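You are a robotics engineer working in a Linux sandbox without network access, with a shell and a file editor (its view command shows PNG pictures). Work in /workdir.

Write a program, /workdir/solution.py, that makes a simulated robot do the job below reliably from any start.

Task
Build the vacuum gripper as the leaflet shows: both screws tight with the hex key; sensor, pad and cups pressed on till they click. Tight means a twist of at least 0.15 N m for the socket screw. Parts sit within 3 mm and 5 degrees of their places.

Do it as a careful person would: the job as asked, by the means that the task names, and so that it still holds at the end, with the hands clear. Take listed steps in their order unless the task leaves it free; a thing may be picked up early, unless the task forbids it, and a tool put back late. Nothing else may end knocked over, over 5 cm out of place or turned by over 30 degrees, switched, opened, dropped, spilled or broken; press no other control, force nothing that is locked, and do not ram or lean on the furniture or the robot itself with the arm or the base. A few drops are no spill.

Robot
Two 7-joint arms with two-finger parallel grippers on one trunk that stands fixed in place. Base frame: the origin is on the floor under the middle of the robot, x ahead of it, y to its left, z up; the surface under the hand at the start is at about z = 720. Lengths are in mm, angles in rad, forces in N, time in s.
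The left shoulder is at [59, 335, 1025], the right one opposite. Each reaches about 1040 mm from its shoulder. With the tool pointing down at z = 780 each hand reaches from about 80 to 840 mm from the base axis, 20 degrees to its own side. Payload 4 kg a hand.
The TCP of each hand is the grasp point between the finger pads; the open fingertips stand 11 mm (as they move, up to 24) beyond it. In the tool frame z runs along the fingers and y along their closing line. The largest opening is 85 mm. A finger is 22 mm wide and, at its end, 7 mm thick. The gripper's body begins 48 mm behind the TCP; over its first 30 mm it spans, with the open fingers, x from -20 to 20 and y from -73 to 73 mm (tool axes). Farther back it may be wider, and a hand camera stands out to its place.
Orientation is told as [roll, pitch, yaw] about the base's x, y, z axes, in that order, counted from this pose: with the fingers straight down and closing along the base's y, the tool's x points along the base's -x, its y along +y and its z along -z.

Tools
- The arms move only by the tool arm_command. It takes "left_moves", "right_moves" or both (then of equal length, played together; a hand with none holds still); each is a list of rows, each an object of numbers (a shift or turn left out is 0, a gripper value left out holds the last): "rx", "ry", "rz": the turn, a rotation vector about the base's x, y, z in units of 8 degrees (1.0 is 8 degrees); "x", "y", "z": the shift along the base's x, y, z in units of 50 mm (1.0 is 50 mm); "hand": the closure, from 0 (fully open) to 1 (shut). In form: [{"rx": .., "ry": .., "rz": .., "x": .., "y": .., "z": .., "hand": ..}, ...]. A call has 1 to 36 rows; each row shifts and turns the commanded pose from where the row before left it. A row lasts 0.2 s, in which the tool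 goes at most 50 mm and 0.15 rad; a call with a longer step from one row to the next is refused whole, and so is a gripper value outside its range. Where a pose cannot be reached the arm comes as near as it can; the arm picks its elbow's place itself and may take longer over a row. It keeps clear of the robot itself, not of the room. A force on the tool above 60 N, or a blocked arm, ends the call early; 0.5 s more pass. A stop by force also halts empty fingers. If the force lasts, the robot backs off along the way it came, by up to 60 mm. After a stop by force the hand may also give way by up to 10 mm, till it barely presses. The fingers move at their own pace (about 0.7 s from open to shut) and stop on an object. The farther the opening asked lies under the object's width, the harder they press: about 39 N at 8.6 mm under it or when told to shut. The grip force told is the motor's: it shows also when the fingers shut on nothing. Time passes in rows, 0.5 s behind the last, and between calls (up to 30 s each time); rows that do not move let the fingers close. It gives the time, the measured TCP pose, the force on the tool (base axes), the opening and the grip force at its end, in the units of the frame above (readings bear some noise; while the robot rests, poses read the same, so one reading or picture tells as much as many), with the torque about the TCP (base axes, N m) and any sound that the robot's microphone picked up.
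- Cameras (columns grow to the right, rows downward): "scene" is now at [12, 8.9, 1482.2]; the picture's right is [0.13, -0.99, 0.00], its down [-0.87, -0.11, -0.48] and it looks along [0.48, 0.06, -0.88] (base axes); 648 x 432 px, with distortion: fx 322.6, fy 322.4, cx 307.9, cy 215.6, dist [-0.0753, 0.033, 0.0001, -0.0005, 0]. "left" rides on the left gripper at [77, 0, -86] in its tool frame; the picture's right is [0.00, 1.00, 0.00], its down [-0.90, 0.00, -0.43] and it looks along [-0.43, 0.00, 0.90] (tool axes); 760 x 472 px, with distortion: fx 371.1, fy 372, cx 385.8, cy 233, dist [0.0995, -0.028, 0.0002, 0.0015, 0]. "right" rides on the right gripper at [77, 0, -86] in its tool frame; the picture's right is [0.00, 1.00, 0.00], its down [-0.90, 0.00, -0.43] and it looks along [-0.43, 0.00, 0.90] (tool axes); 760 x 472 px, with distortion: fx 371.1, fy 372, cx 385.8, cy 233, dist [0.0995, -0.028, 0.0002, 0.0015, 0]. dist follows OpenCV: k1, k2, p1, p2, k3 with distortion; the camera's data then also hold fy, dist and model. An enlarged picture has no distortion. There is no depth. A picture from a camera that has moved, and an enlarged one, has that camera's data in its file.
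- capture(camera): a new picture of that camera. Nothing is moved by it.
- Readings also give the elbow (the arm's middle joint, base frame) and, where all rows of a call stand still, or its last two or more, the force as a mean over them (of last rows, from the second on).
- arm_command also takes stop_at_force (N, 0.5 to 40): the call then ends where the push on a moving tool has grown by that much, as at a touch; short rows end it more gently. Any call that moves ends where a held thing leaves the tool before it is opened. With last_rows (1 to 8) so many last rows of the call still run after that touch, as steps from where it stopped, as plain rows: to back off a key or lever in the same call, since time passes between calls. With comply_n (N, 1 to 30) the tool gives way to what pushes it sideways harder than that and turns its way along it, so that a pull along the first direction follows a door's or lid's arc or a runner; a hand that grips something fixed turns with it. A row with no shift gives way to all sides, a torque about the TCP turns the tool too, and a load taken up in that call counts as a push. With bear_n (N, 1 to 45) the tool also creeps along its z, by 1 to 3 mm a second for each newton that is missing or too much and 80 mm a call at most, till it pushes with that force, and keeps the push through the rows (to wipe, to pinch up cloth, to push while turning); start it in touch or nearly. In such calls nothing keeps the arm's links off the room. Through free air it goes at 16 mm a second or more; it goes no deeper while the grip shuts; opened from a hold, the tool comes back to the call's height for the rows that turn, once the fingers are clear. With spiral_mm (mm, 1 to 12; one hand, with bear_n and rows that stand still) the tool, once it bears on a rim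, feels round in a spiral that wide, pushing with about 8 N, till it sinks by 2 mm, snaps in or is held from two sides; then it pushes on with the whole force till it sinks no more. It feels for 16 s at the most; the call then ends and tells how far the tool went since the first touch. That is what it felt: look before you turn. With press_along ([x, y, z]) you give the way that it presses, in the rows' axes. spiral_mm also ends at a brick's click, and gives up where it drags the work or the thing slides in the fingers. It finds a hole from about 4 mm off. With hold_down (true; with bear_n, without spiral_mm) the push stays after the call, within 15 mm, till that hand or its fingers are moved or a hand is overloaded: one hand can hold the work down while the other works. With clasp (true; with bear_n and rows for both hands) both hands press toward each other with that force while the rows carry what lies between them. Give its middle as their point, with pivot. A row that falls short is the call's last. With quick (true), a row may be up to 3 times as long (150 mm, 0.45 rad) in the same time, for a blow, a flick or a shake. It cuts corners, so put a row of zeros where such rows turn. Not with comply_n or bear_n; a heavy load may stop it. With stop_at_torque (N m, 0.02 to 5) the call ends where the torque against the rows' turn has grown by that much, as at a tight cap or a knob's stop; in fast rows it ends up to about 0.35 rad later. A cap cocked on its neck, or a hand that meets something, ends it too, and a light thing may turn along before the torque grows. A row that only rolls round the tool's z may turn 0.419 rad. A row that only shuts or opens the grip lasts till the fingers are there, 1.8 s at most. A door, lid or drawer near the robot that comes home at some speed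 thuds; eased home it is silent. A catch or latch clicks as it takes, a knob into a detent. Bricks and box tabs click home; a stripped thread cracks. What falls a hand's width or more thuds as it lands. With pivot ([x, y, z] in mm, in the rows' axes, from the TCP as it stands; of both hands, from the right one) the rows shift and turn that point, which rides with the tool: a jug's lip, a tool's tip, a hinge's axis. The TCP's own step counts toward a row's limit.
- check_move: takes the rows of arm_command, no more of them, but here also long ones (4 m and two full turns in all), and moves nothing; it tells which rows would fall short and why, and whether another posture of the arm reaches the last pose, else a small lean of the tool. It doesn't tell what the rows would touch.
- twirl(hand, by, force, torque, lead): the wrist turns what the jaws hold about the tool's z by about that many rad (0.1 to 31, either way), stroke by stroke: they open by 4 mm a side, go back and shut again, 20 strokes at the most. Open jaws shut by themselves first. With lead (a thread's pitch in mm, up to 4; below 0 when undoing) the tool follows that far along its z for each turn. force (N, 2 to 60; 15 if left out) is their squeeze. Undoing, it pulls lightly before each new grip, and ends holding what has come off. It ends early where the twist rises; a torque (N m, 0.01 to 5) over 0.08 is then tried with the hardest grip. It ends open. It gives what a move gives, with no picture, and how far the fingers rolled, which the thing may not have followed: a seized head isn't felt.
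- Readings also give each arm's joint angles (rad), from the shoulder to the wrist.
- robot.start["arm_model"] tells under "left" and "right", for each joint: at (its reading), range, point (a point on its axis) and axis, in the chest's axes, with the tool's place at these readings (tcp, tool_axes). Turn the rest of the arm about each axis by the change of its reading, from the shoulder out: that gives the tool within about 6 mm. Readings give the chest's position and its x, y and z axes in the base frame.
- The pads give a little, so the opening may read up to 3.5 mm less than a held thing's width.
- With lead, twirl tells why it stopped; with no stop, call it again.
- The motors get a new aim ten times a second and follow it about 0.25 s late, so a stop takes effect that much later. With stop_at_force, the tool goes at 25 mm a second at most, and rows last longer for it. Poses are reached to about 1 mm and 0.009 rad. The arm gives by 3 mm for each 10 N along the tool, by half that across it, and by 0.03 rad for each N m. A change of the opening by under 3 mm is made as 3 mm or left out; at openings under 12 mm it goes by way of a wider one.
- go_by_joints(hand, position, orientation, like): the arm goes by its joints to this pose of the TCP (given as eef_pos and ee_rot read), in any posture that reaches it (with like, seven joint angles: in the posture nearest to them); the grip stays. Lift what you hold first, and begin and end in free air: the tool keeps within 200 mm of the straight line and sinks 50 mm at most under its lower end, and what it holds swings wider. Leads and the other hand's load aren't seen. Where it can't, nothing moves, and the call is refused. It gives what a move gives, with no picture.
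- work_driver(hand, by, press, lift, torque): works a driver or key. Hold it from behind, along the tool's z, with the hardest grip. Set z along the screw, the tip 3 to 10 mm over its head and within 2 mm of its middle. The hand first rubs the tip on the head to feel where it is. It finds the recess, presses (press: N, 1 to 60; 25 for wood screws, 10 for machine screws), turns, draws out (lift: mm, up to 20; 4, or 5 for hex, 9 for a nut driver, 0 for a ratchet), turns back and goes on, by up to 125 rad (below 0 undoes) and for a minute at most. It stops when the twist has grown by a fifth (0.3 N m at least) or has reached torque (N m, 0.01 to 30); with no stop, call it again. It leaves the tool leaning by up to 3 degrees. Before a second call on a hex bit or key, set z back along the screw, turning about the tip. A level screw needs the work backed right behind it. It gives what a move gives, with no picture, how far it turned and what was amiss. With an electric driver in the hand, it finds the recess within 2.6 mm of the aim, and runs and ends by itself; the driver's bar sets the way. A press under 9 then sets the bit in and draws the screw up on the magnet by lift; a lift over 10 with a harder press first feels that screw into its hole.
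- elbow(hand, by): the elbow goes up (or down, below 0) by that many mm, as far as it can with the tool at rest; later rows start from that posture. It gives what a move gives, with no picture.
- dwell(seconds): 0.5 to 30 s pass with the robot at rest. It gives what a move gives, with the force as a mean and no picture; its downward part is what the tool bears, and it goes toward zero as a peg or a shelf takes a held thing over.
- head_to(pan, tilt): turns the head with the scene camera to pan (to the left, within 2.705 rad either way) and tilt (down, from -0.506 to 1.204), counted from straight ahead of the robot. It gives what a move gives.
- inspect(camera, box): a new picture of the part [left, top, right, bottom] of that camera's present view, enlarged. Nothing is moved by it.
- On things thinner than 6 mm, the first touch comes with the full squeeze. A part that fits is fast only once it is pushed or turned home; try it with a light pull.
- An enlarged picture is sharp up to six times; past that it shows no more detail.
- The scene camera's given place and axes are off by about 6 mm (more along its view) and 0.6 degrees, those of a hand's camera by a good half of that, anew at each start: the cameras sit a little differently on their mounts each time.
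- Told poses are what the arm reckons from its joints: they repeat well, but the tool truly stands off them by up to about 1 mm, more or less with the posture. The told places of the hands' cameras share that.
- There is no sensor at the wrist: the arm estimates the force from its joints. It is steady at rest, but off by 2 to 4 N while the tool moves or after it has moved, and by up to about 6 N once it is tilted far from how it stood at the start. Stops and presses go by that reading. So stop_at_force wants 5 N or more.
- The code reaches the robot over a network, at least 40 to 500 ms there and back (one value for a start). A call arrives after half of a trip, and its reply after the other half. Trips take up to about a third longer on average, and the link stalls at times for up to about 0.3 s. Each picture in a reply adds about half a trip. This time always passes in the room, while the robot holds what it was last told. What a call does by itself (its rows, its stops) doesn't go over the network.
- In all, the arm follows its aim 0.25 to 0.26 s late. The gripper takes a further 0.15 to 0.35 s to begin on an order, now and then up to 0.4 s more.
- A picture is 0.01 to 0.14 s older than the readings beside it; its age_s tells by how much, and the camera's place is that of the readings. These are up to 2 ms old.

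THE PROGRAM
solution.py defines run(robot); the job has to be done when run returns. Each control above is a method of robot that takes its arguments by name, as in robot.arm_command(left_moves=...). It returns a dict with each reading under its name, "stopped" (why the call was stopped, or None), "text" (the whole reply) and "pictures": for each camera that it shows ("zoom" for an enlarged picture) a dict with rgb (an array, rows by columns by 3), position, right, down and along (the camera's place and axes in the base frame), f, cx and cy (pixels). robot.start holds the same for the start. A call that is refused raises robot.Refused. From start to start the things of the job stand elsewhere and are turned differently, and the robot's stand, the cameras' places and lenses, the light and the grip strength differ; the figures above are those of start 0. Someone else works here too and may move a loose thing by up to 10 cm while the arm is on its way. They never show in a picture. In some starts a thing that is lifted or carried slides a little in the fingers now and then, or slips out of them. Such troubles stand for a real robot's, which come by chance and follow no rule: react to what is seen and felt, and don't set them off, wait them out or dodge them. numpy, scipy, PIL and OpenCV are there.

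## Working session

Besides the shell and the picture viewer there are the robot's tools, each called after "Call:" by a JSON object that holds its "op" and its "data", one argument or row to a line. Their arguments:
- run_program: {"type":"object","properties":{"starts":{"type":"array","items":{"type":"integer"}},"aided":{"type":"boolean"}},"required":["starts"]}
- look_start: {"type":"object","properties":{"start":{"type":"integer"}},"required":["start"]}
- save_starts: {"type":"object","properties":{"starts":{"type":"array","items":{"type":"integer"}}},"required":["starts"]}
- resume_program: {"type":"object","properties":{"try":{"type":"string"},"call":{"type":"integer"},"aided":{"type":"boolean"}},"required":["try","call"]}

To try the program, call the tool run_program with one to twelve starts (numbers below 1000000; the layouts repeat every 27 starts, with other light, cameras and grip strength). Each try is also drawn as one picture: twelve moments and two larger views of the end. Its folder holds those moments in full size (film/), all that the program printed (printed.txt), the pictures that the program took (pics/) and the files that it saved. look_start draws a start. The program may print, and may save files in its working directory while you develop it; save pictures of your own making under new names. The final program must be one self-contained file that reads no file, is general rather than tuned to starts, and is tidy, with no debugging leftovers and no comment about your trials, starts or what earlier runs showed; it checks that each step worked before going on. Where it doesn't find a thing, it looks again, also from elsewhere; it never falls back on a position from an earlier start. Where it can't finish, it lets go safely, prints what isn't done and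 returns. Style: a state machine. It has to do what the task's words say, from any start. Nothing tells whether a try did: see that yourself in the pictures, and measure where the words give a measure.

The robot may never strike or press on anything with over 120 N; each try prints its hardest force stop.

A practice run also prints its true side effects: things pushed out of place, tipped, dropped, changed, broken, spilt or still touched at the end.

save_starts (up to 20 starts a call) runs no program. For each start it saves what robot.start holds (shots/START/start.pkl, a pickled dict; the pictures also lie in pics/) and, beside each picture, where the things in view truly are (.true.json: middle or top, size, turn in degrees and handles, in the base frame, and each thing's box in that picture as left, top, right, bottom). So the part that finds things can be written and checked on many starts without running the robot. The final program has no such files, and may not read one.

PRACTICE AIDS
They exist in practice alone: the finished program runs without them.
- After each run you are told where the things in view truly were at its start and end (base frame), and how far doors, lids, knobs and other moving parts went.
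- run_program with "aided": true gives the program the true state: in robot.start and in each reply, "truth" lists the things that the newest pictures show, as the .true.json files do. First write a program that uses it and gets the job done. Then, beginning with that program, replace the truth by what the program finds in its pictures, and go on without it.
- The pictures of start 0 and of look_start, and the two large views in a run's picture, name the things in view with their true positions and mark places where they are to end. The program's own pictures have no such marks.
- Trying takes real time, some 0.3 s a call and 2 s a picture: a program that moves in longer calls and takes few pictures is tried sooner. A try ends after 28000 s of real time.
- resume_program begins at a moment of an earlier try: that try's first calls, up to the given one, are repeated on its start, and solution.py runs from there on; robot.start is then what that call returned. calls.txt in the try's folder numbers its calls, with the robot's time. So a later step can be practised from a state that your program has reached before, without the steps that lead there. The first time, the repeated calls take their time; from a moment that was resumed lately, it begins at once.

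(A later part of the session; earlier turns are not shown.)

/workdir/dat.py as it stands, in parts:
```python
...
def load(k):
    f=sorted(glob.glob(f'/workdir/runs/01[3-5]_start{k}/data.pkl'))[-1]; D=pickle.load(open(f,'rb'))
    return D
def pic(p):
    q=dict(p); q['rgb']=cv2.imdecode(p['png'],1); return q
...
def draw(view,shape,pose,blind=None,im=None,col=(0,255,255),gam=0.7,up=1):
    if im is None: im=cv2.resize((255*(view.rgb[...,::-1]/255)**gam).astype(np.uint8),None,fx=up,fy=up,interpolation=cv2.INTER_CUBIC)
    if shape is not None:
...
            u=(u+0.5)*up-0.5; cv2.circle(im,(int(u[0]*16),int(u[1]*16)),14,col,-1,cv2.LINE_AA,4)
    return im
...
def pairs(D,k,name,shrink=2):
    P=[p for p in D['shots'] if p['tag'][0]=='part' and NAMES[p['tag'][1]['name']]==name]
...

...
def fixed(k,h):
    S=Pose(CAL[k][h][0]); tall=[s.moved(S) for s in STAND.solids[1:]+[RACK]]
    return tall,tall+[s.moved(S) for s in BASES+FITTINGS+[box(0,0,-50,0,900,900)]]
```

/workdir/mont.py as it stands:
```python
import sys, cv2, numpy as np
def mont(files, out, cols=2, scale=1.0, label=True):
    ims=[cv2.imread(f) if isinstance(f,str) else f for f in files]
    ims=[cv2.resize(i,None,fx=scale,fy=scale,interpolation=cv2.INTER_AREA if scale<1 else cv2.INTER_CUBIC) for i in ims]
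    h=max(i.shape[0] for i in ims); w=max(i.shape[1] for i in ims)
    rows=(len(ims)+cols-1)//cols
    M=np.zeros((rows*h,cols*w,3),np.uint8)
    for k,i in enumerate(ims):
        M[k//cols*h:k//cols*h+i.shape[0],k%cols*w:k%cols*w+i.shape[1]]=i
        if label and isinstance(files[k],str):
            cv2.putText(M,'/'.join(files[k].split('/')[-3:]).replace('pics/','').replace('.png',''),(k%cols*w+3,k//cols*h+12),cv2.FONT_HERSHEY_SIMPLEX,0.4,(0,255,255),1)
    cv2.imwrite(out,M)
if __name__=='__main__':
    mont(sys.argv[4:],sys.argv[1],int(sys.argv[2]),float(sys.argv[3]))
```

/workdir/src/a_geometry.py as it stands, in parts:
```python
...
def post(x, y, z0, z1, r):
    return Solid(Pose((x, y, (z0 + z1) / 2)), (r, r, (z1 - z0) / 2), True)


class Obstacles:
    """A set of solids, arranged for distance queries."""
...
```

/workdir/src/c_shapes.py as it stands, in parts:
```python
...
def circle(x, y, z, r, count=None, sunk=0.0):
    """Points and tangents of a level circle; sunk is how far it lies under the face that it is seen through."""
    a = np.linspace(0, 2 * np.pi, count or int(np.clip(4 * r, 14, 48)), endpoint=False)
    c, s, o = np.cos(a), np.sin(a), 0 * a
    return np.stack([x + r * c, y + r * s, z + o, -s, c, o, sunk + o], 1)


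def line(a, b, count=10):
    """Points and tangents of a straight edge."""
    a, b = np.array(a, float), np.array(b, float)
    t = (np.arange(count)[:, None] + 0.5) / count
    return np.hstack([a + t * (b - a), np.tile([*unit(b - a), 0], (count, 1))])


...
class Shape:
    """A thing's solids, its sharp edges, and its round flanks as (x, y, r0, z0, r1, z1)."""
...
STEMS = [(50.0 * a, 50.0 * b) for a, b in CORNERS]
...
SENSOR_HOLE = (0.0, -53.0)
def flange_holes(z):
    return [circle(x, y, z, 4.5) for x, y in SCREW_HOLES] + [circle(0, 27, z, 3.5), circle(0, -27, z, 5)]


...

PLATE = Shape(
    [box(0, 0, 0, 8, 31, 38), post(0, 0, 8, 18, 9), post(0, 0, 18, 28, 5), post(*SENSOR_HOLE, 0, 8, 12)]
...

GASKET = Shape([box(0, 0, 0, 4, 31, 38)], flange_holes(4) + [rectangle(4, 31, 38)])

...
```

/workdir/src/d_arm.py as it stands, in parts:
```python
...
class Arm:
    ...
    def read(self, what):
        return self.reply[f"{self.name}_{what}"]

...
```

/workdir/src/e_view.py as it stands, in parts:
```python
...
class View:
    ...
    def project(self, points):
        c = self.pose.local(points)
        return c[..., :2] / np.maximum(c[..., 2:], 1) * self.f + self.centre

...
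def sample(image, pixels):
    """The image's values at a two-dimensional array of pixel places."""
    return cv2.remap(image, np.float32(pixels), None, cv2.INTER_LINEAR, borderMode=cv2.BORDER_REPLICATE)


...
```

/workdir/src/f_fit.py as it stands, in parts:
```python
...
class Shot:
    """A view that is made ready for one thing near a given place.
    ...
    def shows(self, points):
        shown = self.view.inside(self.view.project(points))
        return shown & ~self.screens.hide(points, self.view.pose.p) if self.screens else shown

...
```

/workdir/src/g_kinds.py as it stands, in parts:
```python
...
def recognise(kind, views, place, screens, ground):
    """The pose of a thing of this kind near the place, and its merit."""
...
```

```bash
cd /workdir; cat src/f_fit.py src/g_kinds.py; cat t9.py dat.py
```

```text
# ---------------------------------------------------------------------------------------------
# Fitting a thing's edges to pictures
# ---------------------------------------------------------------------------------------------

class Shot:
    """A view that is made ready for one thing near a given place.

    tint tells for each pixel how much it looks like that thing; screens are solids that may hide it.
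    """

    def __init__(self, view, place, radius, tint=None, screens=(), tint_edges=0.0):
        self.view, self.tint = view, tint
        self.tone = np.dstack([view.tone, tint * tint_edges]).astype(np.float32) if tint_edges else view.tone
        way = place + np.linspace(0, 1, 30)[:, None] * (view.pose.p - place)
        fingers = [Solid(s.pose, s.half + 0.9, s.round) for s in view.hand]
        screens = [s for s in [*screens, *fingers] if Obstacles([s]).gap(way, radius + 9) < radius + 8]
        self.screens = Obstacles(screens) if screens else None

    def shows(self, points):
        shown = self.view.inside(self.view.project(points))
        return shown & ~self.screens.hide(points, self.view.pose.p) if self.screens else shown

    def edges(self, shape, pose):
        """The shape's edges in the view: points in the room, their pixels, and their normals in the picture."""
        edges = shape.outline(pose.local(self.view.pose.p))
        edges = edges[self.shows(pose(edges[:, :3]))]
        points = pose(edges[:, :3])
        pixels = self.view.project(points)
        along = unit(self.view.project(points + 0.1 * edges[:, 3:6] @ pose.R.T) - pixels)
        return points, pixels, along[:, ::-1] * [-1, 1]

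    def tinted(self, shape, pose):
        """How much the picture looks like the thing where its coloured body should show (None if hidden)."""
        points = pose(shape.core)
        points = points[self.shows(points)]
        return float(sample(self.tint, self.view.project(points)[None]).mean()) if len(points) > 5 else None


def nearest_edges(tone, pixels, normals, span):
    """For each pixel: how far along its normal the picture's edge lies, and how clear that edge is (0 to 1)."""
    steps = np.arange(-np.ceil(span) - 1.5, np.ceil(span) + 1.6, 0.5)
    across = pixels[:, None] + normals[:, None] * steps[:, None]
    along = (normals[:, ::-1] * [-1, 1])[:, None]
    left, middle, right = (sample(tone, across + k * along) for k in (-1.5, 0, 1.5))
    profile = (left + middle + right) / 3
    slope = np.linalg.norm(profile[:, 2:] - profile[:, :-2], axis=2)
    slant = np.linalg.norm(left - right, axis=2)[:, 1:-1] / 3
    peak = (slope[:, 1:-1] >= slope[:, 2:]) & (slope[:, 1:-1] > slope[:, :-2])
    clear = np.clip(slope - slant, 0, None)[:, 1:-1] * peak
    best = (np.sqrt(clear) * np.exp(-0.5 * (steps[2:-2] / span) ** 2)).argmax(1)
    row = np.arange(len(best))
    a, b, c = slope[row, best], slope[row, best + 1], slope[row, best + 2]
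    offset = steps[best + 2] + 0.5 * np.clip(0.5 * (a - c) / (a - 2 * b + c - 1e-6), -1, 1)
    return offset, np.clip((clear[row, best] - 0.06) / 0.2, 0, 1)


def fit(shape, pose, shots, spans, slack, frame=np.eye(3), error=None):
    """Moves the pose till the shape's edges lie on those in the shots.

    spans: how far (mm) edges are looked for, round by round. slack: how far the pose may be off,
    as three shifts and three turns along the frame's axes. If a camera error is given, it is
    fitted too, in place. Returns the pose, the share of its edges that were found, and their number.
    """
    slack = np.r_[slack, [4.0] * 6] if error is not None else np.array(slack, float)
    moved = np.zeros(len(slack))
    found = count = 0
    for span in [*spans, None]:
        middle = pose(shape.middle)
        rows, offsets, weights = [np.zeros((0, len(slack)))], [[]], [[]]
        for shot in shots:
            points, pixels, normals = shot.edges(shape, pose)
            if len(points) == 0:
                continue
            view, scale = shot.view, shot.view.scale(middle)
            offset, clear = nearest_edges(shot.tone, pixels, normals, max((span or 0.4) * scale, 1.5))
            if span is None:
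                found += (clear * (abs(offset) < max(0.4 * scale, 1.0))).sum()
                count += len(points)
                continue
            c = view.pose.local(points)
            n = np.c_[normals, -(normals * c[:, :2]).sum(1) / c[:, 2]] * (view.f / scale) / c[:, 2:]
            room = n @ view.pose.R.T
            columns = [room @ frame, np.cross(points - middle, room) @ frame]
            rows.append(np.hstack(columns + ([] if error is None else [-n, np.cross(n, c) / 200])))
            offsets.append(offset / scale)
            weights.append(clear)
        if span is None:
            return pose, found / max(count, 1), count
        J, r, clear = np.vstack(rows) * slack, np.concatenate(offsets), np.concatenate(weights)
        step = np.zeros(len(slack))
        for _ in range(4):
            w = clear / (1 + ((r - J @ step) / (0.1 + span / 3)) ** 2) / (0.4 + span / 3) ** 2
            step = np.linalg.solve(J.T @ (w[:, None] * J) + np.eye(len(slack)), J.T @ (w * r) - moved)
        moved += step
        step = step * slack
        R = turn(frame @ step[3:6]) @ pose.R
        pose = Pose(middle + frame @ step[:3] - R @ shape.middle, R)
        if error is not None:
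            error += step[6:]
            for shot in shots:
                shot.view.pose = shot.view.told @ misplacement(error)


def edge_directions(tone, blur):
    """Two maps that tell the direction of edges (as a doubled angle), with strong and faint ones alike."""
    gx, gy = cv2.Sobel(tone, cv2.CV_32F, 1, 0, scale=1 / 8), cv2.Sobel(tone, cv2.CV_32F, 0, 1, scale=1 / 8)
    xx, yy, xy = (gx * gx).sum(2), (gy * gy).sum(2), (gx * gy).sum(2)
    return [cv2.GaussianBlur(m / (xx + yy + 0.06), (0, 0), blur) for m in (xx - yy, 2 * xy)]


def guesses(shape, shots, middle, attitudes, radius, height):
    """Tries the shape in each attitude all round the given middle; gives (score, pose), the best first."""
    cell = max(0.7, shape.radius / 45)
    ticks = np.arange(-radius, radius + 0.1, max(cell * 1.3, radius / 16))
    grid = np.stack(np.meshgrid(ticks, ticks, np.arange(-height, height + 0.1, 2.2 * cell)), -1).reshape(-1, 3)
    half = int((shape.radius + 4) / cell)
    wide = half + int(np.hypot(radius * 1.42, height) / cell) + 2
    scores = np.zeros((len(attitudes), len(grid)))
    for shot in shots:
        view = shot.view
        zoom, centre = view.scale(middle) * cell, view.project(middle)
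        patch = centre + zoom * np.stack(np.meshgrid(*[np.arange(-wide, wide + 1)] * 2), -1)
        nearer = np.linalg.norm(middle - view.pose.p) - shape.middle[2]
        shown = shot.shows((view.pose.p + view.rays(patch) * nearer).reshape(-1, 3)).reshape(patch.shape[:2])
        maps = edge_directions(shot.tone, zoom) + ([] if shot.tint is None else [shot.tint])
        maps = [np.float32(sample(m, patch) * shown) for m in maps]
        shifts = ((view.project(middle + grid) - centre) / zoom + wide - half)[:, None]
        for k, R in enumerate(attitudes):
            pose = Pose(middle - R @ shape.middle, R)
            edges = shape.outline(pose.local(view.pose.p))
            pixels = view.project(pose(edges[:, :3]))
            along = unit(view.project(pose(edges[:, :3] + 0.1 * edges[:, 3:6])) - pixels)
            at = tuple(np.clip(np.int32((pixels - centre) / zoom + half + 0.5), 0, 2 * half).T[::-1])
            kernels = np.zeros((3, 2 * half + 1, 2 * half + 1), np.float32)
            np.add.at(kernels[0], at, (along[:, 1] ** 2 - along[:, 0] ** 2) / len(pixels))
            np.add.at(kernels[1], at, -2 * along[:, 0] * along[:, 1] / len(pixels))
            if shot.tint is not None:
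                for solid in shape.coloured:
                    corners = (view.project(pose(solid.corners())) - centre) / zoom + half
                    cv2.fillConvexPoly(kernels[2], cv2.convexHull(np.int32(corners * 4)), 1, shift=2)
                rim = cv2.dilate(kernels[2], np.ones((7, 7))) - kernels[2]
                kernels[2] = 0.6 * (kernels[2] / kernels[2].sum() - rim / rim.sum())
            match = sum(cv2.matchTemplate(m, kernel, cv2.TM_CCORR) for m, kernel in zip(maps, kernels))
            scores[k] += sample(match, shifts)[:, 0] / len(shots)
    best = [(s.max(), Pose(middle + grid[s.argmax()] - R @ shape.middle, R)) for s, R in zip(scores, attitudes)]
    return sorted(best, key=lambda guess: -guess[0])


# ---------------------------------------------------------------------------------------------
# The kinds of loose things: how they look and how they may lie
# ---------------------------------------------------------------------------------------------

def ramp(x, none, full):
    return np.clip((x - none) / (full - none), 0, 1)


def blurred(image, sigma):
    return cv2.GaussianBlur(image, (0, 0), sigma)


def orange(view, scale):
    return ramp(view.redness, 0.7, 0.95) * ramp(view.redness + 0.35 * view.blueness, 0.55, 0.7)


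def yellow(view, scale):
    return ramp(view.blueness, -0.35, -0.8) * ramp(view.redness, 0.25, 0.4) * ramp(view.redness, 0.72, 0.65)


def brass(view, scale):
    return ramp(view.blueness, -0.3, -0.5) * ramp(view.redness, 0.55, 0.65) * ramp(view.redness, 1.0, 0.9)


def blue(view, scale):
    return ramp(view.blueness, 0.12, 0.3) * ramp(view.redness, 0.35, 0.15)


def green(view, scale):
    return ramp(view.blueness, -0.15, -0.35) * ramp(view.redness, 0.2, 0.0)


def black(view, scale):
    return ramp(view.light, -0.9, -1.4) * ramp(view.redness, 0.85, 0.7) * ramp(view.blueness, 0.3, 0.15)


def white(view, scale):
    """Grey, and lighter than what lies round it."""
    small = cv2.resize(view.light, None, fx=0.5 / scale, fy=0.5 / scale, interpolation=cv2.INTER_AREA)
    ground = cv2.resize(cv2.morphologyEx(small, cv2.MORPH_OPEN, np.ones((29, 29))), tuple(view.size))
    grey = ramp(abs(view.redness - 0.42), 0.25, 0.12) * ramp(view.blueness, -0.35, -0.2)
    return grey * ramp(view.light - ground, 0.15, 0.35) * ramp(view.light, -0.2, 0.0)


def wiry(view, scale):
    """Full of fine bright and dark lines, as a coil of steel wire is."""
    fine = abs(view.light - blurred(view.light, 0.8 * scale))
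    return ramp(blurred(np.minimum(fine, 0.12), 0.8 * scale), 0.02, 0.055)


def attitudes(tilts, step):
    """Orientations of a round thing whose axis is tilted by these angles toward all sides."""
    return [turn(t * heading(a)) for t in tilts
            for a in np.linspace(0, 2 * np.pi, max(1, int(2 * np.pi * np.sin(t) / step)), endpoint=False)]


def yaws(step, span=np.pi, first=np.eye(3)):
    return [turn(UP * a) @ first for a in np.arange(-span, span, step)]


ANY_WAY = attitudes(np.linspace(0, np.pi, 11), 0.3)
UPRIGHT = [np.eye(3)]


class Kind:
    """A kind of loose thing.

    lies: sets of orientations to try, the likelier set first. patch: the least and the most
    area (mm2) of its colour. proof: the share of its edges that a true sighting shows at least.
    """

    def __init__(self, name, shape, colour, lies, patch, proof, tint_edges=4.0, round_=True):
        self.name, self.shape, self.colour, self.lies = name, shape, colour, lies
        self.patch, self.proof, self.tint_edges, self.round = patch, proof, tint_edges, round_

    def shots(self, views, place, screens):
        return [Shot(v, place, self.shape.radius + 10, np.float32(self.colour(v, v.scale(place))), screens, self.tint_edges)
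                for v in views]


KINDS = {kind.name: kind for kind in (
    Kind("plate", PLATE, brass, [yaws(0.07)], (60, 1500), 0.4, 0.0, False),
    Kind("gasket", GASKET, green, [yaws(0.08)], (1800, 9000), 0.45, round_=False),
    Kind("key", KEY, green, [yaws(0.15, np.pi / 2), yaws(0.1, first=turn([1.65, 0, 0]))], (500, 3500), 0.3, round_=False),
    Kind("pad", PAD, white, [UPRIGHT, ANY_WAY], (500, 3600), 0.45, 0.0),
    Kind("sensor", SENSOR, yellow, [ANY_WAY], (70, 900), 0.4),
    Kind("screw", SCREW, black, [attitudes([1.1, 1.42, 1.75], 0.22), ANY_WAY], (70, 700), 0.4, 0.0),
    Kind("collar", COLLAR, orange, [UPRIGHT, attitudes([0.25, 0.5, 0.8, 1.2, 1.57], 0.3)], (50, 1200), 0.45),
    Kind("cup", CUP, blue, [attitudes([0, np.pi], 1), ANY_WAY], (60, 1600), 0.45),
    Kind("spring", SPRING, wiry, [UPRIGHT, attitudes([0.4, 1.57], 0.25)], (45, 700), 0.35, 0.0))}

SPANS = [2.0, 1.4, 1.0, 0.7, 0.5]


def merit(kind, pose, shots):
    """How well the shots bear out a thing of this kind at this pose, from 0 to 1."""
    _, share, count = fit(kind.shape, pose, shots, [], [0] * 6)
    tints = [t for t in (shot.tinted(kind.shape, pose) for shot in shots) if t is not None]
    return share * min(1.0, count / 40) * min(1.0, 1.3 * np.mean(tints or [0]))


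def recognise(kind, views, place, screens, ground):
    """The pose of a thing of this kind near the place, and its merit."""
    shape, shots = kind.shape, kind.shots(views, place, screens)
    big = shape.radius > 45
    best = (None, 0.0)
    for lies in kind.lies:
        for _, pose in guesses(shape, shots, place, lies, 30 if big else 12, 14 if big else 9)[:5]:
            pose = fit(shape, pose, shots, [4, 3] * big + SPANS, [3, 3, 3, 0.15, 0.15, 0.15])[0]
            for pose in (pose, rested(kind, pose, shots, ground)):
                value = merit(kind, pose, shots) * float(ramp(abs(ground.gap(pose(shape.skin)) - 0.5), 12, 1.8))
                best = max(best, (pose, value * (1.06 if min(pose.tilt, np.pi - pose.tilt) < 1e-6 else 1)), key=lambda b: b[1])
        if best[1] > kind.proof + 0.3:
            break
    return best


def rested(kind, pose, shots, ground):
    """The pose as it is if the thing stands flat on what lies under it, given that it nearly does."""
    shape, level = kind.shape, UP * np.sign(pose.axis[2])
    if angle(pose.axis, level) > 0.35:
        return pose
    R = turn(swing(pose.axis, level)) @ pose.R
    flat = Pose(pose(shape.middle) - R @ shape.middle + 3 * UP, R)
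    flat = flat + -UP * ground.gap(flat(shape.skin))
    return fit(shape, flat, shots, SPANS[1:], [3, 3, 0, 0, 0, 0.1])[0]


from dat import *
import sys
from multiprocessing import Pool
def one(k):
    D=load(k); out=[]
    for name in sys.argv[1].split(','):
        kind=KINDS[name]
        for T,h,V in pairs(D,k,name,1 if name in('plate','gasket') else 2):
            tall,allf=fixed(k,h); c=np.array(T['centre']); t0=time.time(); rs=np.random.RandomState(k)
            P,m=recognise(kind,V,c+rs.uniform(-4,4,3),tall,Obstacles(allf))
            if P is None: out.append((name,k,T,np.zeros(3),0,0,0,None)); continue
            e=P(kind.shape.middle+([0,-2,0] if name=='plate' else [0,0,0]))-c; tl=np.degrees(P.tilt)
            if name in('collar','spring'): tl=min(tl,180-tl); T['tilt']=min(T['tilt'],180-T['tilt'])
            te=tl-T['tilt']
            if not kind.round: te=max(te,np.degrees(wrap(P.yaw-np.radians(T['yaw']+90))),key=abs)
            im=np.hstack([cv2.resize(draw(v,kind.shape,P,up=2 if v.size[0]<400 else 1)[36:436,180:580],(300,300),interpolation=cv2.INTER_AREA) for v in V])
            out.append((name,k,T,e,te,m,time.time()-t0,txt(im,f'{k} {name} {np.round(e,1)} {te:.0f} m{m:.2f}',.5)))
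    return out
R=sum(Pool(2).map(one,K),[]); bad=[]
for name in sys.argv[1].split(','):
    r=[x for x in R if x[0]==name]; e=np.array([x[3] for x in r]); m=np.array([x[5] for x in r])
    print(name,len(r),'mean',np.round(e.mean(0),2),'std',np.round(e.std(0),2),'max',np.round(abs(e).max(0),1),'tilt max',round(max(abs(x[4]) for x in r)),'merit',np.round(np.percentile(m,[0,10,50,100]),2),'t',round(np.mean([x[6] for x in r]),1))
    bad+=[x for x in r if abs(x[3]).max()>2.2 or abs(x[4])>6 or x[5]<KINDS[name].proof+.08]
for x in bad: print(x[0],x[1],x[2]['centre'],x[2]['tilt'],np.round(x[3],1),round(x[4]),round(x[5],2))
if bad: mont([x[7] for x in bad if x[7] is not None][:12],'v/a.png',3,1)
import os
os.environ['OMP_NUM_THREADS']='1'
import glob,pickle,numpy as np,cv2
from mont import mont
def load(k):
    f=sorted(glob.glob(f'/workdir/runs/01[3-5]_start{k}/data.pkl'))[-1]; D=pickle.load(open(f,'rb'))
    return D
def pic(p):
    q=dict(p); q['rgb']=cv2.imdecode(p['png'],1); return q
import json,time
for _f in sorted(glob.glob('/workdir/src/*.py')): exec(compile(open(_f).read(),_f,'exec'))
K=[0,1,2,3,4,5,6,7,8,9,10,13,15,17,19]
def mkview(p,err=np.zeros(6),shrink=1,table=np.full(3,100.)):
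    hand=[s.moved(Pose(*p['tool'])) for s in hand_solids(round(p['opening']))[:8]] if 'tool' in p else []
    return View(pic(p),err,hand,shrink,table)
def draw(view,shape,pose,blind=None,im=None,col=(0,255,255),gam=0.7,up=1):
    if im is None: im=cv2.resize((255*(view.rgb[...,::-1]/255)**gam).astype(np.uint8),None,fx=up,fy=up,interpolation=cv2.INTER_CUBIC)
    if shape is not None:
        for u in Shot(view,pose.p,shape.radius).edges(shape,pose)[1]:
            u=(u+0.5)*up-0.5; cv2.circle(im,(int(u[0]*16),int(u[1]*16)),14,col,-1,cv2.LINE_AA,4)
    return im
def txt(im,s,sc=0.6): cv2.putText(im,s,(3,int(24*sc)),0,sc,(0,255,255),1 if sc<0.8 else 2); return im
CAL=pickle.load(open('/workdir/cal.pkl','rb')) if os.path.exists('/workdir/cal.pkl') else None
def views(D,k,sel,shrink=1): return [mkview(p,CAL[k][p['hand']][2],shrink) for p in D['shots'] if p['hand']!='scene' and sel(p)]
def standpose(k,h): return Pose(*CAL[k][h][:2])
NAMES={'suction cup':'cup','guide collar':'collar','cell sensor':'sensor','flange gasket':'gasket','lifting pad':'pad','socket screw':'screw','stem spring':'spring','gripper plate':'plate'}
def tableref(D,k,h):
    V=views(D,k,lambda p:p['hand']==h and p['tag'][0]=='cal',4); px=np.vstack([v.soft.reshape(-1,3) for v in V])
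    a=np.log((px[:,0]+6)/(px[:,1]+6)); b=np.log((px[:,2]+6)/(px[:,1]+6)); return np.median(px[(a<np.percentile(a,30))],0)
def pairs(D,k,name,shrink=2):
    P=[p for p in D['shots'] if p['tag'][0]=='part' and NAMES[p['tag'][1]['name']]==name]
    for a,b in zip(P[::2],P[1::2]): yield a['tag'][1],a['hand'],[mkview(p,CAL[k][p['hand']][2],shrink,REF[k,p['hand']]) for p in (a,b)]

if os.path.exists('/workdir/ref.pkl'): REF=pickle.load(open('/workdir/ref.pkl','rb'))
else:
    REF={(k,h):tableref(D,k,h) for k in K for D in [load(k)] for h in('left','right')}; pickle.dump(REF,open('/workdir/ref.pkl','wb'))
def fixed(k,h):
    S=Pose(CAL[k][h][0]); tall=[s.moved(S) for s in STAND.solids[1:]+[RACK]]
    return tall,tall+[s.moved(S) for s in BASES+FITTINGS+[box(0,0,-50,0,900,900)]]
```

```bash
cd /workdir; sed -i 's/big = shape.radius > 45/big = bool(shape.radius > 45)/' src/g_kinds.py; cat gather.py; time python3 t9.py cup,collar,sensor,screw,pad,spring,plate,gasket
```

```text
import os
os.environ['OMP_NUM_THREADS']='1'
for f in ('a_geometry','b_hand','d_arm','e_view'): exec(open(f'/workdir/src/{f}.py').read())
import pickle,time
FIX=[(0,215,110,100),(0,-200,110,70),(0,0,50,60),(-20,-375,23,75)]
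def layout(v):
    res=3.; xs=np.arange(250,1050,res); ys=np.arange(-800,800,res)
    X,Y=np.meshgrid(xs,ys,indexing='ij')
    im=sample(v.rgb,v.project(np.stack([X,Y,0*X+724],-1)))+5
    t=np.log(im[...,0])-0.5*np.log(im[...,1]*im[...,2])
    f=np.clip((t-np.percentile(t,25))/0.4,0,1).astype(np.float32)
    u,w=np.meshgrid(np.arange(-180,181,res),np.arange(-510,511,res),indexing='ij')
    d=np.min([np.maximum(abs(u-x)-hx,abs(w-y)-hy) for x,y,hx,hy in FIX],0)
    T=(-np.clip(d/3,-1,1)*(abs(d)<18)).astype(np.float32); T[T<0]*=-T[T>0].sum()/T[T<0].sum()
    s=cv2.matchTemplate(f,T,cv2.TM_CCORR); i,j=np.unravel_index(s.argmax(),s.shape)
    return np.array([xs[i]+180,ys[j]+510,720])
def run(robot):
    t0=time.time(); shots=[]; raw=robot.inspect; tag=[None]
    class R:
        start=robot.start
        def __getattr__(s,k): return getattr(robot,k)
        def inspect(s,**kw):
            r=raw(**kw); p=dict(r['pictures']['zoom']); p['png']=cv2.imencode('.png',p.pop('rgb'))[1]; p['tag']=tag[0]; p['hand']=kw['camera']
            if kw['camera']!='scene': a=arms[kw['camera']]; p['tool']=(a.pose.p,a.pose.R); p['opening']=a.opening; p['q']=a.read('joint angles')
            shots.append(p); return r
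    rb=R(); arms={n:Arm(rb,n) for n in('left','right')}; cams={n:Camera(a) for n,a in arms.items()}
    def park(a):
        p=np.array([470,340*a.side,1010.]); a.go([(Pose(p,a.leaning(p)),45)]); a.raise_elbow()
    for a in arms.values(): park(a)
    tag[0]=('scene',); v=View(rb.inspect(camera='scene',box=[0,0,648,432])['pictures']['zoom'])
    S=layout(v); print('stand',S)
    c=v.project(S+[100,0,0]); b=np.clip([c[0]-200,c[1]-150,c[0]+200,c[1]+117],0,[648,432,648,432]); rb.inspect(camera='scene',box=[int(x) for x in b])
    W=Obstacles([s.moved(Pose(S)) for s in [box(0,0,-50,40,900,900),box(0,0,0,62,50,60),box(-20,-420,0,112,38,14),Solid(Pose((150+129,50,153),turn([0,0.7,0])),(3,240,200))]])
    def clear(P): return W.gap(P(np.vstack(hand_skin(85))),25)>=25
    def view(n,pt,sights,dists,field,t,extra=lambda s:0):
        a=arms[n]; L=[(c+extra(s)+k*0.7,P,s) for k,d in enumerate(dists) for (c,P),s in zip(cams[n].vantages(pt,sights,d),sights)]
        for c,P,s in sorted(L,key=lambda x:x[0]):
            if c<50 and clear(P): break
        else: print('no view',n,t); return None
        z=max(a.pose.p[2],P.p[2]); legs=[(P,45)]
        if any(not W.gap(q(np.vstack(hand_skin(85))),15)>=15 for q in a.between(a.pose,P,25)):
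            legs=[(a.within_reach(Pose([*a.pose.p[:2],900],a.pose.R)),45),(a.within_reach(Pose([*P.p[:2],900],P.R)),45),(P,45)]
        try: a.go(legs)
        except Trouble as e: print(e,t,np.round(P.p),a.pose.p,a.read('joint angles'))
        a.raise_elbow(); tag[0]=t; cams[n].shoot(pt,field)
        if c>6: print('cost',round(c,1),t)
        return s
    T=robot.start['truth']
    for n in ('left','right'):
        a=arms[n]; pt=S+[0,0,40]
        for tw,lean,d in ((0,0.45,230),(1.6,0.35,200),(2.4,0.3,260),(-1.6,0.35,200),(-2.4,0.3,260)):
            R_=a.leaning(pt,lean,tw); M=cams[n].mount
            P=Pose(pt-R_@M((0,-0.12*d,d)),R_)
            if not np.isfinite(a.strain(P.p,P.R)) : print('cal strain',n,tw); P=a.within_reach(P,725)
            P=P+UP*max(0,860-P.p[2])
            try: a.go([(P,45)])
            except Trouble as e: print(e,tw,np.round(P.p),a.pose.p,a.read('joint angles'))
            tag[0]=('cal',); cams[n].shoot(pt,150)
        ys=(0,220,440) if n=='left' else (-220,-440)
        for k,y in enumerate(ys):
            for x in (90,-80,-250)[::1 if k%2==0 else -1]:
                view(n,S+[x,y,0],[-UP]+sight_lines(0.2)+sight_lines(0.4),(300,350),220,('survey',x,y),lambda s:15*(1+s[2]))
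        mine=[t for t in T if (t['centre'][1]>0)==(n=='left')]
        while mine:
            t=min(mine,key=lambda t:np.linalg.norm(a.pose.p[:2]-t['centre'][:2])); mine.remove(t); pt=np.array(t['centre'])
            field={'gripper plate':190,'flange gasket':130,'lifting pad':100}.get(t['name'],64)
            occ=lambda q: 8*np.mean(box(S[0],S[1],749,778,31,38).hides(pt+RING[::6]*10,pt-q*240))
            s=view(n,pt,sight_lines(0.5),(230,270,320),field,('part',t),occ)
            if s is not None: view(n,pt,[q for q in sight_lines(0.5) if angle(q,s)>0.62],(230,270,320),field,('part',t),occ)
        if n=='right':
            pt=S+[-20,-420,100]; s=view(n,pt,sight_lines(0.5),(230,270),130,('key',)); view(n,pt,[q for q in sight_lines(0.5) if angle(q,s)>0.62],(230,270),130,('key',))
        a.go([(a.within_reach(Pose([*a.pose.p[:2],max(900,a.pose.p[2])],a.pose.R)),45)]); park(a)
    pickle.dump(dict(S=S,shots=shots,truth=T),open('data.pkl','wb'))
    print('pics',len(shots),'sim',a.reply['time_s'],'real',round(time.time()-t0),'at',time.strftime('%X',time.gmtime(t0)))
cup 30 mean [-0.01 -0.01  0.6 ] std [0.58 0.6  0.45] max [1.5 1.3 2.1] tilt max 1 merit [0.67 0.79 0.94 1.01] t 0.2
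collar 60 mean [ 0.   -0.12  0.3 ] std [0.64 0.7  0.57] max [1.5 2.5 1.8] tilt max 8 merit [0.68 0.76 0.95 1.06] t 0.1
sensor 15 mean [0.   0.05 0.4 ] std [0.35 0.68 0.55] max [0.6 1.3 1.5] tilt max 2 merit [0.66 0.68 0.79 0.91] t 1.1
screw 30 mean [ 0.21 -0.17  0.79] std [0.65 0.63 0.7 ] max [2.3 1.5 2. ] tilt max 2 merit [0.6  0.71 0.82 0.91] t 0.8
pad 15 mean [-0.03  0.19  0.61] std [0.59 0.73 0.36] max [0.8 1.2 1.5] tilt max 2 merit [0.69 0.69 0.99 1.05] t 0.8
spring 60 mean [-0.04  0.02  0.46] std [0.73 0.69 0.77] max [1.5 2.1 2.8] tilt max 20 merit [0.45 0.67 0.73 0.85] t 0.1
plate 15 mean [ 0.07 -0.01  0.2 ] std [0.54 0.8  0.45] max [1.3 1.4 0.8] tilt max 1 merit [0.18 0.22 0.26 0.3 ] t 2.1
gasket 15 mean [ 0.25 -0.22  0.29] std [0.5  0.72 0.47] max [1.7 1.6 1.3] tilt max 2 merit [0.67 0.77 1.   1.06] t 1.2
collar 2 [661.0, -219.0, 731.0] 0 [-0.6 -2.5  0.8] 1 0.7
collar 3 [641.0, 30.0, 729.0] 31 [ 0.5 -0.2 -1.2] -8 0.76
screw 15 [519.0, -354.0, 728.0] 98 [2.3 0.5 1.7] -2 0.72
spring 2 [829.0, 244.0, 728.0] 0 [0.7 2.1 1.9] 20 0.68
spring 13 [520.0, 117.0, 727.0] 90 [-0.2  1.4 -2.8] -2 0.45
plate 0 [477.0, -8.0, 741.0] 0 [ 0.  -0.4 -0.5] 0 0.18
plate 1 [467.0, -116.0, 748.0] 6 [ 0.3 -0.2  0.7] 0 0.23
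plate 2 [605.0, -50.0, 748.0] 7 [-0.1 -1.3  0.3] 0 0.26
plate 3 [625.0, -223.0, 750.0] 7 [-1.1 -0.2  0.3] 0 0.26
plate 4 [648.0, -232.0, 755.0] 0 [ 0.2  0.4 -0.5] 0 0.25
plate 5 [645.0, -43.0, 752.0] 2 [-0.1  0.   0.7] 0 0.28
plate 6 [690.0, -332.0, 755.0] 0 [ 0.1 -1.4  0.7] 0 0.24
plate 7 [679.0, -345.0, 745.0] 3 [ 0.2 -0.  -0.3] 0 0.25
plate 8 [616.0, -146.0, 746.0] 4 [-0.1  1.1  0.3] 0 0.28
plate 9 [700.0, -145.0, 748.0] 1 [ 0.1 -1.2 -0.2] -1 0.3
plate 10 [646.0, -265.0, 746.0] 2 [0.6 1.3 0.8] 0 0.27
plate 13 [642.0, -186.0, 755.0] 0 [0.5 0.9 0.5] 1 0.25
plate 15 [666.0, -330.0, 750.0] 9 [1.3 0.3 0.5] 1 0.28
plate 17 [694.0, -253.0, 754.0] 9 [-0.6  0.8 -0.3] 0 0.21
plate 19 [751.0, -169.0, 748.0] 1 [-0.3 -0.2  0. ] 1 0.29
real	1m6.502s
user	2m3.068s
sys	0m1.430s
```

```bash
cd /workdir; cat > t10.py <<'EOF'
from dat import *
ims=[]
for k in K:
    D=load(k)
    for T,h,V in pairs(D,k,'plate',1):
        tall,allf=fixed(k,h); c=np.array(T['centre'])
        P,m=recognise(KINDS['plate'],V,c,tall,Obstacles(allf))
        out=[]
        for v in V:
            s=Shot(v,c,90,None,tall); pts=P(PLATE.core); pts=pts[s.shows(pts)]; px=v.project(pts)[None]
            out.append([np.round(np.percentile(sample(x,px),[20,50,80]),2).tolist() for x in (v.redness,v.blueness,v.light)])
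        print(k,out[0])
        if len(ims)<6: ims.append(draw(V[0],PLATE,P))
mont(ims,'v/a.png',3,0.7)
EOF
python3 t10.py
```

```text
0 [[0.43, 0.46, 0.65], [-0.76, -0.11, -0.06], [-0.72, -0.26, 0.3]]
1 [[0.42, 0.47, 0.65], [-0.79, -0.13, -0.06], [-0.67, -0.36, 0.09]]
2 [[0.44, 0.51, 0.66], [-0.77, -0.09, -0.03], [-0.79, -0.45, -0.12]]
3 [[0.46, 0.52, 0.69], [-0.78, -0.09, -0.03], [-0.72, -0.3, 0.11]]
4 [[0.44, 0.46, 0.67], [-0.73, -0.1, -0.07], [-0.82, -0.16, 0.29]]
5 [[0.46, 0.52, 0.67], [-0.74, -0.12, -0.03], [-0.8, -0.44, -0.04]]
6 [[0.44, 0.45, 0.66], [-0.78, -0.11, -0.06], [-0.66, 0.09, 0.61]]
7 [[0.44, 0.45, 0.65], [-0.72, -0.09, -0.06], [-0.61, 0.15, 0.69]]
8 [[0.44, 0.46, 0.66], [-0.71, -0.08, -0.05], [-0.81, -0.18, 0.3]]
9 [[0.43, 0.48, 0.66], [-0.76, -0.1, -0.05], [-0.56, -0.05, 0.3]]
10 [[0.43, 0.46, 0.65], [-0.73, -0.11, -0.05], [-0.78, -0.19, 0.53]]
13 [[0.44, 0.46, 0.67], [-0.73, -0.1, -0.06], [-0.73, -0.12, 0.39]]
15 [[0.49, 0.55, 0.68], [-0.75, -0.13, -0.02], [-0.92, -0.66, -0.34]]
17 [[0.44, 0.49, 0.69], [-0.75, -0.08, -0.05], [-0.78, -0.17, 0.27]]
19 [[0.47, 0.53, 0.67], [-0.78, -0.09, -0.03], [-0.63, -0.29, 0.06]]
```

View /workdir/v/a.png

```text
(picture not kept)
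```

```bash
cd /workdir; python3 - <<'EOF'
import re
s=open('src/c_shapes.py').read()
old=s[s.index("PLATE = Shape("):s.index("GASKET = Shape(")]
new='''BRASSWORK = [post(0, 0, 8, 18, 9), post(0, 0, 18, 28, 5)] + [post(x, y, 7.6, 41, 4) for x, y in STEMS]

PLATE = Shape(
    [box(0, 0, 0, 8, 31, 38), post(*SENSOR_HOLE, 0, 8, 12), *BRASSWORK]
    + [solid for x, y in STEMS for solid in (box(0.72 * x, 0.72 * y, 0, 7.6, 20, 7.5, np.arctan2(y, x)),
                                             post(x, y, 0, 7.6, 11))],
    flange_holes(8) + [circle(*SENSOR_HOLE, 8, 6.2), circle(*SENSOR_HOLE, 8, 12), circle(0, 0, 28, 4),
                       line((31, -20, 8), (31, 20, 8)), line((-31, -20, 8), (-31, 20, 8)), line((-20, 38, 8), (20, 38, 8))]
    + [circle(x, y, z, r, 18) for x, y in STEMS for z, r in ((41, 3), (7.5, 11))],
    [(0, 0, 9, 9, 9, 17), (0, 0, 5, 20, 5, 27)] + [(x, y, 4, 10, 4, 39) for x, y in STEMS], BRASSWORK)

'''
open('src/c_shapes.py','w').write(s.replace(old,new))
EOF
python3 t9.py plate; python3 - <<'EOF'
from dat import *
D=load(4)
ims=[cv2.resize(pic(p)['rgb'][...,::-1],None,fx=1,fy=1) for p in D['shots'] if p['hand']=='scene']
print([i.shape for i in ims]); mont(ims,'v/a.png',2,1)
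EOF
```

```text
plate 15 mean [ 0.07 -0.02  0.2 ] std [0.54 0.8  0.45] max [1.3 1.4 0.8] tilt max 1 merit [0.44 0.53 0.6  0.71] t 2.3
plate 0 [477.0, -8.0, 741.0] 0 [ 0.  -0.4 -0.5] 0 0.44
[(436, 648, 3), (436, 648, 3)]
```

View /workdir/v/a.png

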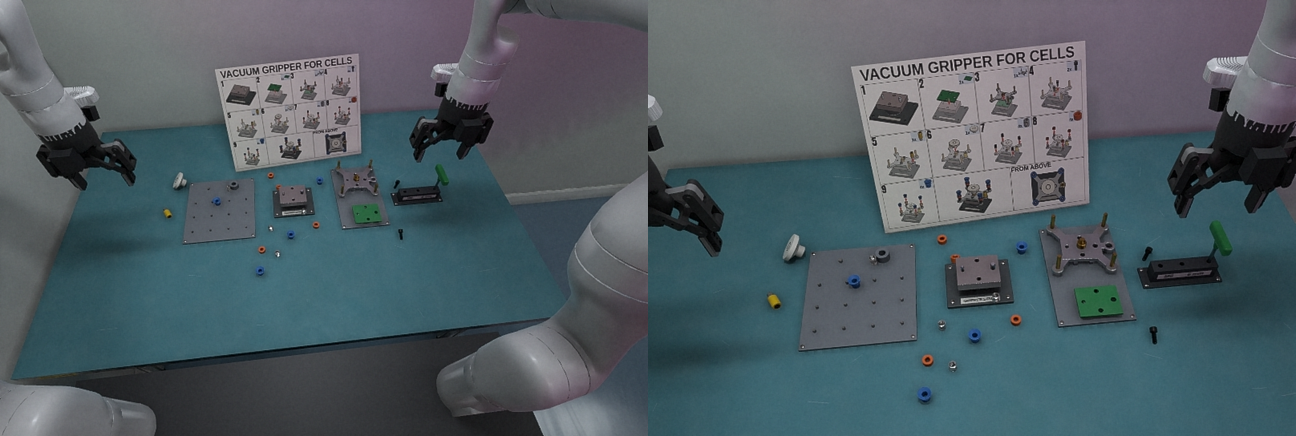

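```bash
cd /workdir; ls shots/0; python3 - <<'EOF'
import json,glob,collections
d=collections.defaultdict(list)
for k in range(20):
    f=[x for x in glob.glob(f'shots/{k}/**/*.true.json',recursive=True) if 'scene' in x][0]
    T=json.load(open(f)); T=T if isinstance(T,list) else T.get('things',T)
    if k==0: print(T[0])
    for t in T: d[t['name']].append((k,t.get('tilt'),t['centre'][2] if 'centre' in t else None))
for n,v in d.items():
    print(n,len(v),sorted(collections.Counter(int(round((x[1] or 0)/5)*5) for x in v).items()))
print(d['lifting pad'])
EOF
```

```text
pics
start.pkl
{'name': 'flange gasket', 'centre': [588.0, -221.0, 736.0], 'size': [76.0, 62.0, 4.0], 'yaw': -91.0, 'tilt': 0, 'foot_top_z': [734.0, 738.0], 'box': [400, 165, 427, 186]}
flange gasket 20 [(0, 17), (10, 3)]
gripper plate 20 [(0, 9), (5, 9), (10, 2)]
stem spring 80 [(0, 79), (90, 1)]
guide collar 80 [(0, 75), (25, 2), (30, 1), (35, 2)]
lifting pad 20 [(0, 18), (50, 2)]
cell sensor 20 [(90, 19), (100, 1)]
socket screw 40 [(65, 2), (70, 1), (80, 32), (95, 1), (100, 2), (105, 2)]
suction cup 40 [(0, 34), (80, 3), (180, 3)]
[(0, 0, 739.0), (1, 0, 733.0), (2, 0, 733.0), (3, 50, 737.0), (4, 50, 737.0), (5, 0, 739.0), (6, 0, 739.0), (7, 0, 733.0), (8, 0, 733.0), (9, 0, 733.0), (10, 0, 733.0), (11, 0, 739.0), (12, 0, 733.0), (13, 0, 733.0), (14, 0, 733.0), (15, 0, 733.0), (16, 0, 733.0), (17, 0, 733.0), (18, 0, 733.0), (19, 0, 739.0)]
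```

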